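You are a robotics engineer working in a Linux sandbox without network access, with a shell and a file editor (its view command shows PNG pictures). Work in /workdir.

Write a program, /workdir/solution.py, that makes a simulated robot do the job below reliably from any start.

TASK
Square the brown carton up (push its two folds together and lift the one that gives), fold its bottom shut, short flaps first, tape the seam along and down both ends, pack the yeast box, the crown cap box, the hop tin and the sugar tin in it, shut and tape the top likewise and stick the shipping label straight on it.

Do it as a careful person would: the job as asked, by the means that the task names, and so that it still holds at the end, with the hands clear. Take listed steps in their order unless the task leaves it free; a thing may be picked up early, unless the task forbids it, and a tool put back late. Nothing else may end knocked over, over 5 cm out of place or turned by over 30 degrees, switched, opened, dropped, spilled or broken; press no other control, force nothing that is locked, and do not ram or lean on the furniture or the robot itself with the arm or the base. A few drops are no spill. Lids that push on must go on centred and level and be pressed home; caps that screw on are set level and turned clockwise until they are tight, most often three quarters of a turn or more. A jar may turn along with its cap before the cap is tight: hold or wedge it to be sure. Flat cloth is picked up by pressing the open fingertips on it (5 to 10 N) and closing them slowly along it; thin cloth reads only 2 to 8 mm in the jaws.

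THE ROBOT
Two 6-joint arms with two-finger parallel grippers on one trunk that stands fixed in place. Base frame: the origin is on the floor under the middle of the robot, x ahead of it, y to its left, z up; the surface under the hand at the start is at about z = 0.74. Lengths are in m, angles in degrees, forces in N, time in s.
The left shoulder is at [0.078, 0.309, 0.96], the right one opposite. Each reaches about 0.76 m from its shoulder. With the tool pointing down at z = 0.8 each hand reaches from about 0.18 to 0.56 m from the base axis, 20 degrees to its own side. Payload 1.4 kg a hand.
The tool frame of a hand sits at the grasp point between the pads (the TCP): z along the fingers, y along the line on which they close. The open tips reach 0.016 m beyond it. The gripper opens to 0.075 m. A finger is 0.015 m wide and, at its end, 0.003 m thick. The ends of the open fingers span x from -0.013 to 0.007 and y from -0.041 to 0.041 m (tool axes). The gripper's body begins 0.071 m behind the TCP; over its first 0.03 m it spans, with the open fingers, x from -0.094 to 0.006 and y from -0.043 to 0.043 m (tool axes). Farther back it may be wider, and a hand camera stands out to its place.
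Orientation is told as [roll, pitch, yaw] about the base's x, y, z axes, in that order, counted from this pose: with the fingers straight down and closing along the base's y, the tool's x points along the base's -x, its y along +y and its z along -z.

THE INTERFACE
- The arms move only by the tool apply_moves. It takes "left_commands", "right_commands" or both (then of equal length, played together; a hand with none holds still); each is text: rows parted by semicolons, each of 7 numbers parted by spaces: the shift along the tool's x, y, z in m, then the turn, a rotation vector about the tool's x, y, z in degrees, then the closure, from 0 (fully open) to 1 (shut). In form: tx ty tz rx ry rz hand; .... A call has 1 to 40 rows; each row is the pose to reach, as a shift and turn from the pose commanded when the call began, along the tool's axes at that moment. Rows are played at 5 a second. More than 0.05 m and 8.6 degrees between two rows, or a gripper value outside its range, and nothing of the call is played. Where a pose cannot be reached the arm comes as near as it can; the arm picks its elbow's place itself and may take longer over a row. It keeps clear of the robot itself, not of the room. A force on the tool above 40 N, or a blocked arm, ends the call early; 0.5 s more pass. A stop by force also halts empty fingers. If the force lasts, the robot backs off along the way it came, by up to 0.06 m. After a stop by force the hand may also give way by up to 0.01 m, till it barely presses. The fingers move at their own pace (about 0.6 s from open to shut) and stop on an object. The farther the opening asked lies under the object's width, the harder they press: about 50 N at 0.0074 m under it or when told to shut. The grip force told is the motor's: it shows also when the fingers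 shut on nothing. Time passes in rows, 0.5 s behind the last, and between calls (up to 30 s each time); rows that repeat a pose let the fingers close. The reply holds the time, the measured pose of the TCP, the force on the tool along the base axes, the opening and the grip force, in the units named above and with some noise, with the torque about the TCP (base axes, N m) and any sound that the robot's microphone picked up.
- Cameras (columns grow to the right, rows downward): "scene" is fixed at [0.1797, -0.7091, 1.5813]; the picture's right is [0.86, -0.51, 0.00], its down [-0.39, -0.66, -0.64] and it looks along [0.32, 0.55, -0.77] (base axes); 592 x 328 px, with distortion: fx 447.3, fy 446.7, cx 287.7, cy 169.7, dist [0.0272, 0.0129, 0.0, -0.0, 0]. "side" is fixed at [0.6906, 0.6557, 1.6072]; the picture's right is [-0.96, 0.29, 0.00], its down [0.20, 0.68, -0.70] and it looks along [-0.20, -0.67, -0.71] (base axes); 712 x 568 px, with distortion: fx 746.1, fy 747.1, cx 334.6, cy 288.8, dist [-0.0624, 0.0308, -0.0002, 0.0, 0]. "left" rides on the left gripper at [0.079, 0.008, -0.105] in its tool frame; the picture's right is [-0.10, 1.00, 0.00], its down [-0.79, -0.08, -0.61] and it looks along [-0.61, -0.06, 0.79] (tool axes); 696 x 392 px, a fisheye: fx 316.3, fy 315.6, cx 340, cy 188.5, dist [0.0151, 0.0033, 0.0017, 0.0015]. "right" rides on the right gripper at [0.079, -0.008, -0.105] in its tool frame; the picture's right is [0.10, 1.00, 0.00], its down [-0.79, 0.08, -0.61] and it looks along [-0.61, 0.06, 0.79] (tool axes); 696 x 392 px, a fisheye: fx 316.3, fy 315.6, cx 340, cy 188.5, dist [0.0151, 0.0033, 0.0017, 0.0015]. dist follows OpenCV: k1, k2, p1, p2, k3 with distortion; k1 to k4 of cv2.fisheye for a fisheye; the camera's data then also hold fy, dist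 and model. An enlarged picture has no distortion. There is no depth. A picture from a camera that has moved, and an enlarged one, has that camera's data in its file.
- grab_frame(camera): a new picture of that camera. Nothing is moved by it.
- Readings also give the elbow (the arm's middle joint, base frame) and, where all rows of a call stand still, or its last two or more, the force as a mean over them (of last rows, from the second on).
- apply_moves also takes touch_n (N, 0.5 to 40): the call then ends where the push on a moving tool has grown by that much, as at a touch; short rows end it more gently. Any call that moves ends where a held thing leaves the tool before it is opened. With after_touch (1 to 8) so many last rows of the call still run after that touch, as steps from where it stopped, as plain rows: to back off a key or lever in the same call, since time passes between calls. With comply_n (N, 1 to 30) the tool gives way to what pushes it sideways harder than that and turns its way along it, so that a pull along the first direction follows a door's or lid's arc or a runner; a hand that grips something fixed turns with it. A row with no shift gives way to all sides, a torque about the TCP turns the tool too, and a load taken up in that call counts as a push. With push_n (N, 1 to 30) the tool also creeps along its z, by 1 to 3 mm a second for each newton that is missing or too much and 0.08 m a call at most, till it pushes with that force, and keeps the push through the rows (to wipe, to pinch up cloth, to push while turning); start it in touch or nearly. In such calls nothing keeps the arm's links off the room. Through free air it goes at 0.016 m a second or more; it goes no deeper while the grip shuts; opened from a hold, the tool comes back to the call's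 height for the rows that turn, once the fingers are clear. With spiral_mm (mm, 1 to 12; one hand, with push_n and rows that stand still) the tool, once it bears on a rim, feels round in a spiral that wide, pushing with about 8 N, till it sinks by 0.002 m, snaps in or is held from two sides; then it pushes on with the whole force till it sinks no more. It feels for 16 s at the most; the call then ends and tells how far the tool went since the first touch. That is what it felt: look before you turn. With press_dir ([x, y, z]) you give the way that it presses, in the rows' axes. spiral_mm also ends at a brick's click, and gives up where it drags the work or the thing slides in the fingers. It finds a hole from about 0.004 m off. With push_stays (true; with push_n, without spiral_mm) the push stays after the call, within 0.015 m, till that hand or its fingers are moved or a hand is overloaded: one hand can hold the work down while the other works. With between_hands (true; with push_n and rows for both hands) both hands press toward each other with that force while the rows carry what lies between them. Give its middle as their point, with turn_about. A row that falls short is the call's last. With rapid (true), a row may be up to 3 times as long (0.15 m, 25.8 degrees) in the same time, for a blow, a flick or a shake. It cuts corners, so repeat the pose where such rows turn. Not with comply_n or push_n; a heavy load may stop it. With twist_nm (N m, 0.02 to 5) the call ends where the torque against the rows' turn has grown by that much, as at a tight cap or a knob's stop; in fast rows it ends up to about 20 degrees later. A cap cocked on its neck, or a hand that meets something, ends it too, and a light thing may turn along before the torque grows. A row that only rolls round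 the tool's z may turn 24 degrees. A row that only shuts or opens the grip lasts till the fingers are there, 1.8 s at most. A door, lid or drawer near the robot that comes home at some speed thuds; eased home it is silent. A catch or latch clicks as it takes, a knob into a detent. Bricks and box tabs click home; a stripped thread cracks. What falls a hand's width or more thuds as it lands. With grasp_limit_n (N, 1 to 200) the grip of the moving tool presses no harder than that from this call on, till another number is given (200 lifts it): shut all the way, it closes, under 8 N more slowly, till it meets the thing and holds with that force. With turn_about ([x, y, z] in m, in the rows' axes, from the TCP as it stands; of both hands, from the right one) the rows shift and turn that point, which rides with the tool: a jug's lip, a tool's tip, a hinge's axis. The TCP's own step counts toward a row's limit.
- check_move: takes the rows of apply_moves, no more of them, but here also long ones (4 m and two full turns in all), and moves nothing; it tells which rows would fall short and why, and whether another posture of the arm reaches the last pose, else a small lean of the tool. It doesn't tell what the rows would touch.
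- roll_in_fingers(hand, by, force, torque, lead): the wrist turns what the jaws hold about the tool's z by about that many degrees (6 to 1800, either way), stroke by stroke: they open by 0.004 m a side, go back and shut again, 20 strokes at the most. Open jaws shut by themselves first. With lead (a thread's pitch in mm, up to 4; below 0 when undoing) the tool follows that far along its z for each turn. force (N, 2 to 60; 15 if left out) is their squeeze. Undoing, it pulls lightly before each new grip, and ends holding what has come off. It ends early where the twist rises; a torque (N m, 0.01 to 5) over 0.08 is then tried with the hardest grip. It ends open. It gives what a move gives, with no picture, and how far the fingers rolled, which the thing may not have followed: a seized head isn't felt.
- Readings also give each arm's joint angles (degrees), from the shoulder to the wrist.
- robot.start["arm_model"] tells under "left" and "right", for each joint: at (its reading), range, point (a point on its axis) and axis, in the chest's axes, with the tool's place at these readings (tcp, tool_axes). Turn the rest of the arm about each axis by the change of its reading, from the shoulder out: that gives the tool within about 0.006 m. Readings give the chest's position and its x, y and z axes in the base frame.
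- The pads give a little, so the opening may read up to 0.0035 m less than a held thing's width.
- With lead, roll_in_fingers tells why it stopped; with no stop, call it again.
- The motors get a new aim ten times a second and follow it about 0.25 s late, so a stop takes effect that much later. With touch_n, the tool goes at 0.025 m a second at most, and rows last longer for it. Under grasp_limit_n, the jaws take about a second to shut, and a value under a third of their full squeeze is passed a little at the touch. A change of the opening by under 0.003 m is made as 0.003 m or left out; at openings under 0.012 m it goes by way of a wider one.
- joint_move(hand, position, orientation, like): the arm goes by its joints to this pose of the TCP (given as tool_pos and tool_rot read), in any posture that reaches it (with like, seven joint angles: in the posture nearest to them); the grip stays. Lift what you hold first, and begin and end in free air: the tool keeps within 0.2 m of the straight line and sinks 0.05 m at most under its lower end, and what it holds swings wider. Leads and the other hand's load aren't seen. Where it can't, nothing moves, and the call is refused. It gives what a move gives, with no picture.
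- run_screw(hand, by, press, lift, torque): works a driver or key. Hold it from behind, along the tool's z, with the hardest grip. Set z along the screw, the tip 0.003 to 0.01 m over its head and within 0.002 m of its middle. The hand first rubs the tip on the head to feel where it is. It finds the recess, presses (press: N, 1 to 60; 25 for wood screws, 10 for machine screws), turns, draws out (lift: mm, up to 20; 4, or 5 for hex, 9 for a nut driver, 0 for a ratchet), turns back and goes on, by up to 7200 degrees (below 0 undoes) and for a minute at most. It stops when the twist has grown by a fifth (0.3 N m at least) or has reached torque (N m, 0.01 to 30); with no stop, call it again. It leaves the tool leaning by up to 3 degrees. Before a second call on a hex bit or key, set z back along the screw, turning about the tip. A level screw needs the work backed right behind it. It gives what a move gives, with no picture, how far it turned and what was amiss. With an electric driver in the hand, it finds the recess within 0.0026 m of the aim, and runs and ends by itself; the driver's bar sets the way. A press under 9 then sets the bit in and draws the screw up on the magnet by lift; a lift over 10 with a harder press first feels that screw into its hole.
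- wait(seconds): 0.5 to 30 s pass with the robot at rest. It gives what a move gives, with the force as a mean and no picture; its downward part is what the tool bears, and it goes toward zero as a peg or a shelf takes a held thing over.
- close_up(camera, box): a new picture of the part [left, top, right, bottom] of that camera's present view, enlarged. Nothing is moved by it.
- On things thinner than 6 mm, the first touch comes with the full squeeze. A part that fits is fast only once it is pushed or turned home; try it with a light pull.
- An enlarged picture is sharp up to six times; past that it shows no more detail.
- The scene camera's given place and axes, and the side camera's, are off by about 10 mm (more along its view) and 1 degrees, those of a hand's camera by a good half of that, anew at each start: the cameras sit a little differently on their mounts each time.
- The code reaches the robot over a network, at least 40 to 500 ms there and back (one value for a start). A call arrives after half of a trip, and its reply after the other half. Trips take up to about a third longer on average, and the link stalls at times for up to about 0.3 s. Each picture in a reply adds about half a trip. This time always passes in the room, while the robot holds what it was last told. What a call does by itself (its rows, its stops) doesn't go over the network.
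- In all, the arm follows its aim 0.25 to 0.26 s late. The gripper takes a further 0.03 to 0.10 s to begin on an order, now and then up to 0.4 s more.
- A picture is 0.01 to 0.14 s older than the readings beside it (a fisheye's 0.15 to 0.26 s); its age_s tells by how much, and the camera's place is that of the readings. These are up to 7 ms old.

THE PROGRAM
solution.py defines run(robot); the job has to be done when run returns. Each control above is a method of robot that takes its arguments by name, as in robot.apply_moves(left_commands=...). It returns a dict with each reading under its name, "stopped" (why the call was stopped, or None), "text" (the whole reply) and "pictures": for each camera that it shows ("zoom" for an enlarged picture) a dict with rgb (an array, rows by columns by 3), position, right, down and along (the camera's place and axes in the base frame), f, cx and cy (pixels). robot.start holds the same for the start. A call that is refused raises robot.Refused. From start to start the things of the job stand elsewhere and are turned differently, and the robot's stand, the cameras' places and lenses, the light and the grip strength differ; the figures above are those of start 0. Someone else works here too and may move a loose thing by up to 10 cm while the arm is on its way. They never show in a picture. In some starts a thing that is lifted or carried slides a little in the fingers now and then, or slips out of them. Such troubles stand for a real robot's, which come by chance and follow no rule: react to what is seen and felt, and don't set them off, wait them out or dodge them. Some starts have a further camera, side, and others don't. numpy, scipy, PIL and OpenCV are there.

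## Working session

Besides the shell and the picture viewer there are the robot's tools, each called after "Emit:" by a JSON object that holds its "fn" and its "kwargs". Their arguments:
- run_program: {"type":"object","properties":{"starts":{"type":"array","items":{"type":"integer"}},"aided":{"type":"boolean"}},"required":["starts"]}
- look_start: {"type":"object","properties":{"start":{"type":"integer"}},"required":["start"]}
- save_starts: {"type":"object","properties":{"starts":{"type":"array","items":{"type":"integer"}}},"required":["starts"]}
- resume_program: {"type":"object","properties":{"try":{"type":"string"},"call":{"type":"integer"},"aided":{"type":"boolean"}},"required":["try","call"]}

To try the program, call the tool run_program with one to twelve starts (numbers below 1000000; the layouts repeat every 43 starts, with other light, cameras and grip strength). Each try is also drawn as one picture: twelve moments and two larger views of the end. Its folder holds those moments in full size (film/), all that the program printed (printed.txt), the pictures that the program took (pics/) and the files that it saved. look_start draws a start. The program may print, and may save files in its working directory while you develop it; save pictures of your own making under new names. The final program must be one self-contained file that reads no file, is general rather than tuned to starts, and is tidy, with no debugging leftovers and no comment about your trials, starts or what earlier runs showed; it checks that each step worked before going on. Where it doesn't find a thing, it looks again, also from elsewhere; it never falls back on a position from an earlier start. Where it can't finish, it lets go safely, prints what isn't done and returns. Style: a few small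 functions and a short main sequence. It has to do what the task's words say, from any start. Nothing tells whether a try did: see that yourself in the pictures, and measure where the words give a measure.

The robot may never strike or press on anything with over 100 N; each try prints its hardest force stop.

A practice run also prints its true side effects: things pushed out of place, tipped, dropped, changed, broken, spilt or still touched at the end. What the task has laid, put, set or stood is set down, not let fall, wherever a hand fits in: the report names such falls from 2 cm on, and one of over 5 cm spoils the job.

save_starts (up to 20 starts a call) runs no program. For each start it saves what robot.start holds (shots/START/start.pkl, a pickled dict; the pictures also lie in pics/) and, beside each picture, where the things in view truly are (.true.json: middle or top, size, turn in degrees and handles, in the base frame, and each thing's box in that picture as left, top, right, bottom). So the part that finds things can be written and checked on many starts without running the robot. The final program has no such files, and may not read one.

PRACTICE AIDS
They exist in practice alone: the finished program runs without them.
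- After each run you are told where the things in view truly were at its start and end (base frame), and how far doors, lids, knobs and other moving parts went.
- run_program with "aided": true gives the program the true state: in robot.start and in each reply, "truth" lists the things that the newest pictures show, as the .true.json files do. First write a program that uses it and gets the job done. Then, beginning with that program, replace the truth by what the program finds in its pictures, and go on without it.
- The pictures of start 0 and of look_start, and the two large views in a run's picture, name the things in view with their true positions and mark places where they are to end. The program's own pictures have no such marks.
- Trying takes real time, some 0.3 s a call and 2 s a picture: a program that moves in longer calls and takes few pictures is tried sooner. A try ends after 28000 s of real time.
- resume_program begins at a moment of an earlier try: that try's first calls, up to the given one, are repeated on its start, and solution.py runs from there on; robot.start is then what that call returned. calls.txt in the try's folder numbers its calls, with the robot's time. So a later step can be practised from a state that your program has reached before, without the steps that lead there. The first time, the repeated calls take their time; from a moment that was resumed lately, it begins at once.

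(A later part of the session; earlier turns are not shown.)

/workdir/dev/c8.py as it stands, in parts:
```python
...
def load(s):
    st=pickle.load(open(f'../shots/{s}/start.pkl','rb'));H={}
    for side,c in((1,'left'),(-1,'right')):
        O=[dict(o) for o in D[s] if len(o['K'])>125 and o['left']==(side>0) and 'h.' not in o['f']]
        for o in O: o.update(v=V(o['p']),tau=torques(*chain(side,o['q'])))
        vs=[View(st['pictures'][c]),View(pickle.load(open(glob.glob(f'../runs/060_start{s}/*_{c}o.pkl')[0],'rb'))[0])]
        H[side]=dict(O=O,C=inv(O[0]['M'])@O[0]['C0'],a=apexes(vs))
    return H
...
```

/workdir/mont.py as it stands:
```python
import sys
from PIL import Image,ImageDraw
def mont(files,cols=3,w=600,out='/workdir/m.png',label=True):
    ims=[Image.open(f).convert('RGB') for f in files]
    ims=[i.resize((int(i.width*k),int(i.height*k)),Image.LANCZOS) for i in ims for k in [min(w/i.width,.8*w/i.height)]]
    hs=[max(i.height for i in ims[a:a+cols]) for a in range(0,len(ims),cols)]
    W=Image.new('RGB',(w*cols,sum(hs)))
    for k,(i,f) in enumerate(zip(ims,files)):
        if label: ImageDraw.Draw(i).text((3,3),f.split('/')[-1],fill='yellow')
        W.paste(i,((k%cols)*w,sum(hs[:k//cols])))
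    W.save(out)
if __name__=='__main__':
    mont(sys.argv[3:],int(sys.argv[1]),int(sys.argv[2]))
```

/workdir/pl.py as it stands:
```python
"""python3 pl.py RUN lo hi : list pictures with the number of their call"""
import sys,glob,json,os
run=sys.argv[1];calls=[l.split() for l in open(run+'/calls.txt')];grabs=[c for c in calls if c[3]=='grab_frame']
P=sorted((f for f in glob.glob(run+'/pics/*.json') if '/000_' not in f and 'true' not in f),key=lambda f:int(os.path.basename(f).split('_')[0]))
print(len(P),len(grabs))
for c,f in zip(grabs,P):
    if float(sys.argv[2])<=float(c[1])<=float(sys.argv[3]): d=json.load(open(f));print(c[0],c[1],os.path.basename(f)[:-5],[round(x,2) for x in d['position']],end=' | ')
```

```bash
cd /workdir && n=$(grep -n "could not be gripped" solution.py | head -1 | cut -d: -f1); sed -n "$((n-95)),$((n+12))p" solution.py
```

```text
ANY_GRIP = [(pitch, roll) for pitch in (0, -15, 15, -30, 30, -45) for roll in (0, -10, 10, -20, 20)]


def over(arm, M, z=0.88):
    """The way to a pose, up over the things on the table and down again."""
    now = arm.aim
    return [raised(now, max(0, z - now[2, 3])), raised(M, max(0, z - M[2, 3])), M]


def roominess(arm, clutter, M, lift=0.07):
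    """How comfortably an open hand can come down to M: over 0 if its joints and the things round it allow that."""
    ease = arm.ease(M, raised(M, lift)) - 1
    points = move(M, HAND_POINTS)
    return (
        ease / 1000 if ease < 0
        else min(ease / 1000, 0.012, distance(points, clutter) - 0.001, 3 * (points[:, 2].min() - TABLE))
    )


def grip_on(good, yaw, pitch=0, roll=0):
    """A pose of the hand in the good's frame."""
    return tip(
        (0, 0, 2 * (good.upright if good.tin else good.half)[2] - 0.021 + 0.04 * abs(sin(roll)) / 2),
        rz(yaw) @ ry(pitch) @ rx(roll) @ DOWN, (-0.003, 0, 0.016)
    )


def best_grip(job, good, leans):
    """The angles of the most comfortable grip on a good; None if there is none."""
    clutter = job.clutter(good)
    grips = [(yaw, *lean) for yaw in range(0, 360, 15 if good.round else 180) for lean in leans]
    room = {grip: roominess(job.left, clutter, good.frame @ grip_on(good, *grip)) for grip in grips}
    return max(
        (grip for grip in grips if room[grip] > 0),
        key=lambda grip: room[grip] - (abs(grip[1]) + 4 * abs(grip[2])) / 6000, default=None
    )


def rake(job, good):
    """Draw a good that is out of reach nearer: one fingertip lies on its top, as far in as it can, and the other hangs
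    before it.
    """
    arm = job.left
    clutter = job.clutter(good)
    height = 2 * good.half[2]
    top = move(good.frame, (0, 0, height))
    back = shoulder(1) - top
    bearing = np.arctan2(back[1], back[0]) / DEG

    def way(degrees):
        return np.array((cos(degrees), sin(degrees), 0))

    def pads():
        for off, lean, k in product(np.arange(0, 0.04, 0.003), (45, 50, 55, 60), (1, -1)):
            gap = (height - 0.006) / sin(lean)
            M = tip(top + off * way(bearing), rz(bearing) @ ry(lean) @ rz(90 * k) @ DOWN, (-0.003, k * gap / 2, 0.016))
            if arm.ease(M, raised(M, 0.03)) > 1 and distance(
                move(M, [(x, -k * gap / 2, 0.016) for x in (-0.01, 0.005)]), good.shape(good.values)
            ) > 0.005:
                yield M, gap

    M, gap = next(pads(), (None, 0))
    need(gap and np.linalg.norm(back) > 0.5, f'there is no way to grip the {good.name}')
    pull = max(
        (0.1 * way(bearing + aside) for aside in (0, -25, 25, -50, 50)),
        key=lambda d: min(0.05, distance([top + t * d - (0, 0, height) for t in (0.5, 1)], clutter))
    )
    job.go({arm: [(pose, 1 - gap / 0.075) for pose in over(arm, raised(M, 0.03))]}, hold=1)
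    if not job.stayed(good, 'left'):
        return
    job.go({arm: [M, *[arm.loaded(shift(*t * pull) @ M, (0, 0, -3)) for t in (0, 0.5, 1)]]}, speed=0.05)
    job.go({arm: raised(arm.pose, 0.08)}, hold=1)
    good.values[:2] += pull[:2]
    job.stayed(good, 'left')


def take(job, good, leans):
    """Grip a good with the left hand, drawing it nearer first if need be."""
    arm = job.left
    for _ in range(6):
        angles = best_grip(job, good, leans)
        if angles is None:
            rake(job, good)
            continue
        job.go({arm: [(M, 0) for M in over(arm, good.frame @ raised(grip_on(good, *angles), 0.07))]}, hold=1)
        if not job.stayed(good, 'left'):
            continue
        grip = grip_on(good, *angles)
        job.go({arm: good.frame @ grip}, speed=0.1, hold=1)
        good.touched = True
        if abs(job.grip(arm, 20) - 2 * good.half[1]) < 0.006:
            good.grip = placed(grip[:3, 3], grip_on(good, *angles[:2]))
            return
        # Empty fingers rise before they open, as the good may stand right beside them.
        job.go({arm: [(None, int(arm.gap < 0.01)), None, raised(arm.aim, 0.07), (None, 0)]}, grasp_limit_n=200)
    raise Trouble(f'the {good.name} could not be gripped')


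def set_down(job, good, place):
    """Carry the good in the left hand to a place (x, y, heading) on the table."""
    arm = job.left
    M = spot(*place) @ good.grip
    job.go({arm: over(arm, raised(M, 0.02), np.clip(arm.aim[2, 3], TABLE + 0.085, 1))})
    job.go({arm: M}, speed=0.08, hold=1)
    need(arm.gap > 0.03, f'the {good.name} slipped')
    good.grip, good.values = None, place
    job.go({arm: [(None, 0), None, raised(M, 0.07)]}, hold=1, grasp_limit_n=200)
    job.stayed(good, 'left')
```

```bash
cd /workdir && python3 pl.py runs/079_start157 70 440 | tr '|' '\n' | grep left | awk '{printf "%s %s %s %s%s%s | ",$1,$2,$3,$4,$5,$6}'
```

```text
42 75.5 053_left [0.41,0.37,0.94] | 44 78.4 056_left [0.47,0.28,0.93] | 50 90.7 064_left [0.26,0.28,0.92] | 52 96.2 067_left [0.66,0.13,0.89] | 55 103.5 071_left [0.59,0.2,0.92] | 57 106.3 073_left [0.66,0.14,0.88] | 60 113.5 078_left [0.56,0.18,0.92] | 62 120.6 081_left [0.58,-0.01,0.87] | 65 127.7 085_left [0.49,0.03,0.91] | 67 134.8 088_left [0.65,0.14,0.89] | 70 141.7 091_left [0.56,0.18,0.92] | 72 144.6 094_left [0.63,0.15,0.89] | 75 151.4 098_left [0.54,0.19,0.92] | 77 154.5 100_left [0.63,0.15,0.89] | 80 161.3 104_left [0.54,0.19,0.92] | 88 174.9 113_left [0.17,0.31,1.11] | 91 177.7 116_left [0.27,0.34,1.07] | 94 181.2 120_left [0.26,0.3,1.11] | 97 184.6 123_left [0.23,0.37,1.11] | 101 191.9 127_left [0.29,0.28,0.95] | 107 203.4 134_left [0.29,0.28,0.94] | 109 206.3 136_left [0.31,0.37,0.95] | 115 217.6 143_left [0.31,0.37,0.95] | 117 220.6 146_left [0.41,0.37,0.95] | 122 233.9 152_left [0.41,0.37,0.95] | 124 237.1 154_left [0.4,0.32,0.95] | 130 248.6 161_left [0.41,0.37,0.94] | 132 254.2 163_left [0.62,0.16,0.89] | 135 261.0 167_left [0.52,0.2,0.92] | 137 264.1 169_left [0.61,0.16,0.88] | 140 271.0 172_left [0.52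,0.2,0.92] | 141 271.9 173_left [0.52,0.2,0.92] | 145 276.0 177_left [0.61,0.16,0.89] | 148 282.9 180_left [0.52,0.2,0.92] | 150 286.0 182_left [0.61,0.16,0.89] | 153 292.8 186_left [0.52,0.2,0.92] | 155 295.8 188_left [0.59,0.17,0.88] | 157 298.7 190_left [0.6,0.17,0.89] | 160 305.4 193_left [0.51,0.21,0.93] | 168 319.0 202_left [0.17,0.31,1.11] | 171 321.9 205_left [0.27,0.34,1.07] | 174 325.5 209_left [0.26,0.3,1.11] | 177 329.0 212_left [0.23,0.37,1.11] | 181 336.1 216_left [0.29,0.28,0.95] | 187 347.6 222_left [0.29,0.28,0.94] | 189 350.6 225_left [0.31,0.37,0.95] | 195 362.0 231_left [0.31,0.37,0.95] | 197 365.0 233_left [0.41,0.37,0.95] | 203 376.2 240_left [0.41,0.37,0.95] | 205 381.9 242_left [0.6,0.17,0.89] | 208 388.6 245_left [0.51,0.21,0.92] | 210 391.6 248_left [0.6,0.17,0.88] | 213 398.4 251_left [0.5,0.21,0.92] | 215 401.5 253_left [0.59,0.17,0.88] | 218 408.1 256_left [0.5,0.21,0.92] | 220 411.0 258_left [0.58,0.18,0.88] | 223 417.7 262_left [0.49,0.22,0.93] | 225 421.0 264_left [0.57,0.19,0.95] | 231 437.7 270_left [0.44,0.17,0.94] | 
```

```bash
cd /workdir && P=runs/079_start157/pics && python3 mont.py 3 600 $P/067_left.png $P/071_left.png $P/073_left.png $P/163_left.png $P/167_left.png $P/242_left.png $P/258_left.png $P/262_left.png $P/264_left.png; python3 - <<'E'
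import json,glob
for n in ('067','073','088','163','242','258','264'):
    d=json.load(open(f'/workdir/runs/079_start157/pics/{n}_left.json'));print(n,d['position'],d['along'])
E
```

```text
067 [0.6624, 0.1341, 0.8871] [0.265, -0.7599, -0.5935]
073 [0.6565, 0.1385, 0.8827] [0.2552, -0.7596, -0.5981]
088 [0.6474, 0.1433, 0.8862] [0.261, -0.7592, -0.5963]
163 [0.618, 0.1585, 0.8867] [0.2662, -0.7549, -0.5993]
242 [0.5965, 0.1701, 0.8859] [0.2727, -0.7506, -0.602]
258 [0.5783, 0.1789, 0.8843] [0.2695, -0.7542, -0.5988]
264 [0.5708, 0.1884, 0.9483] [-0.1091, -0.5973, -0.7946]
```

View /workdir/m.png

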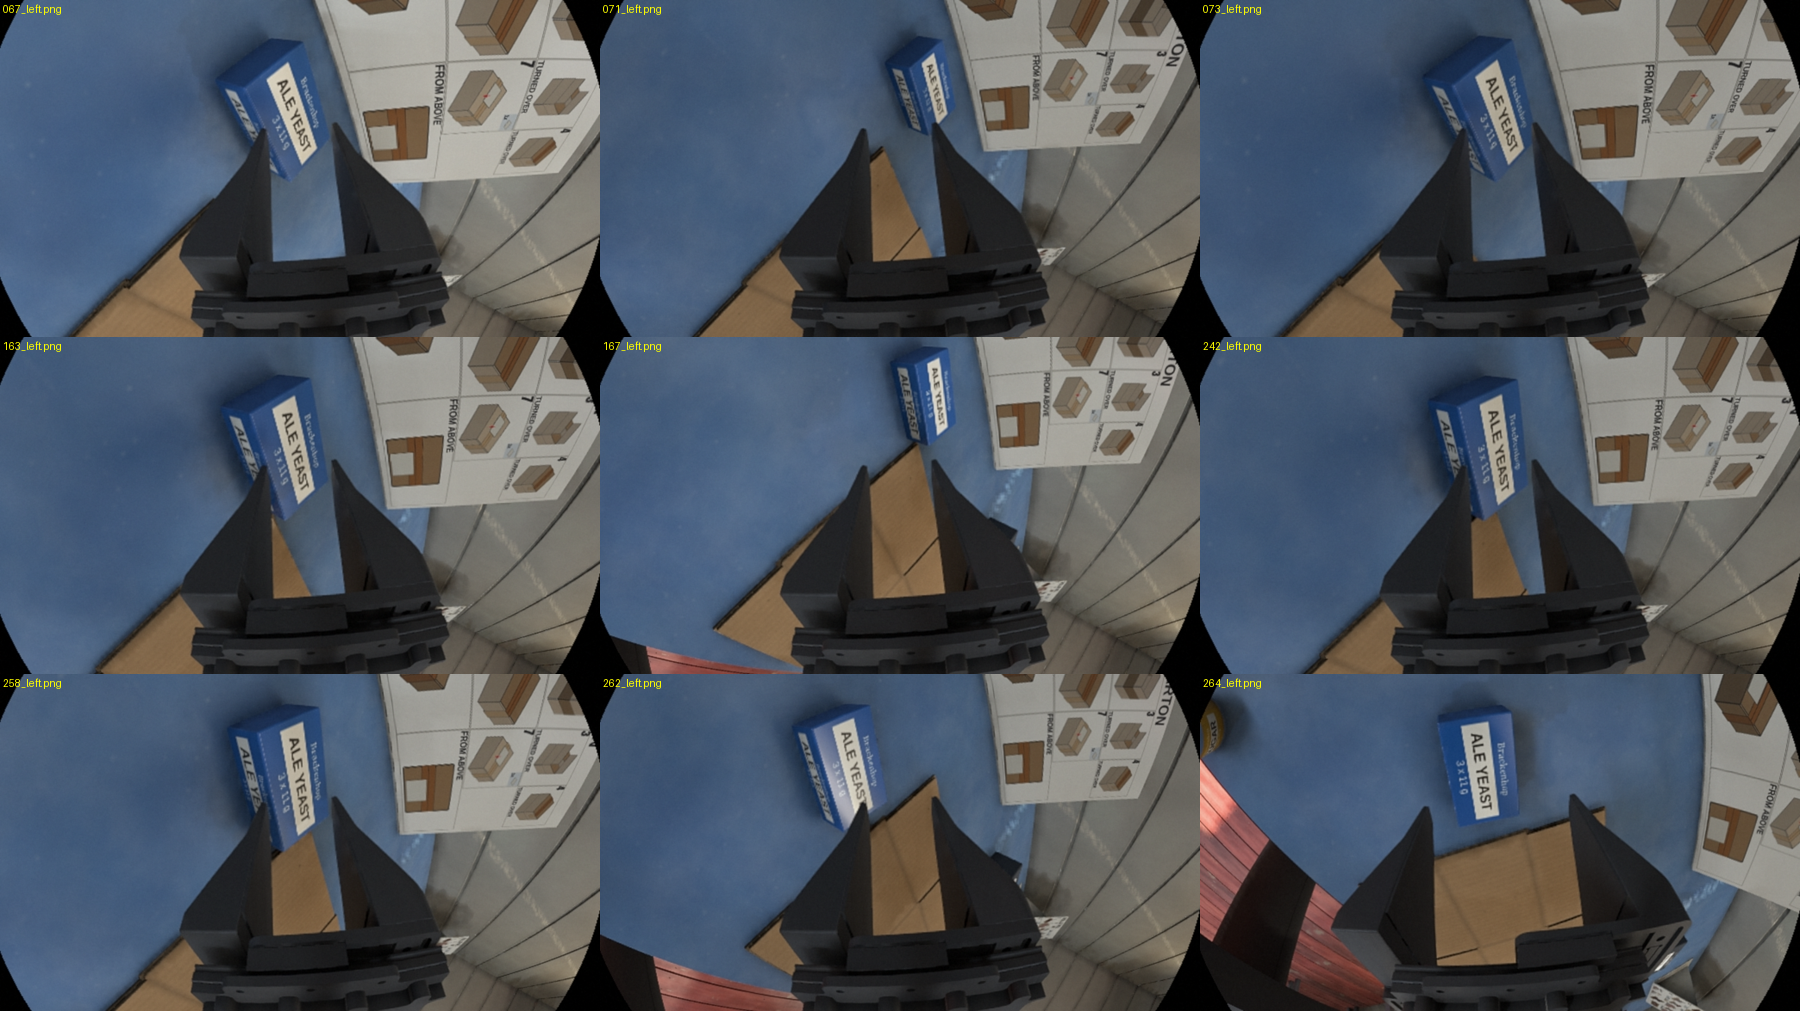

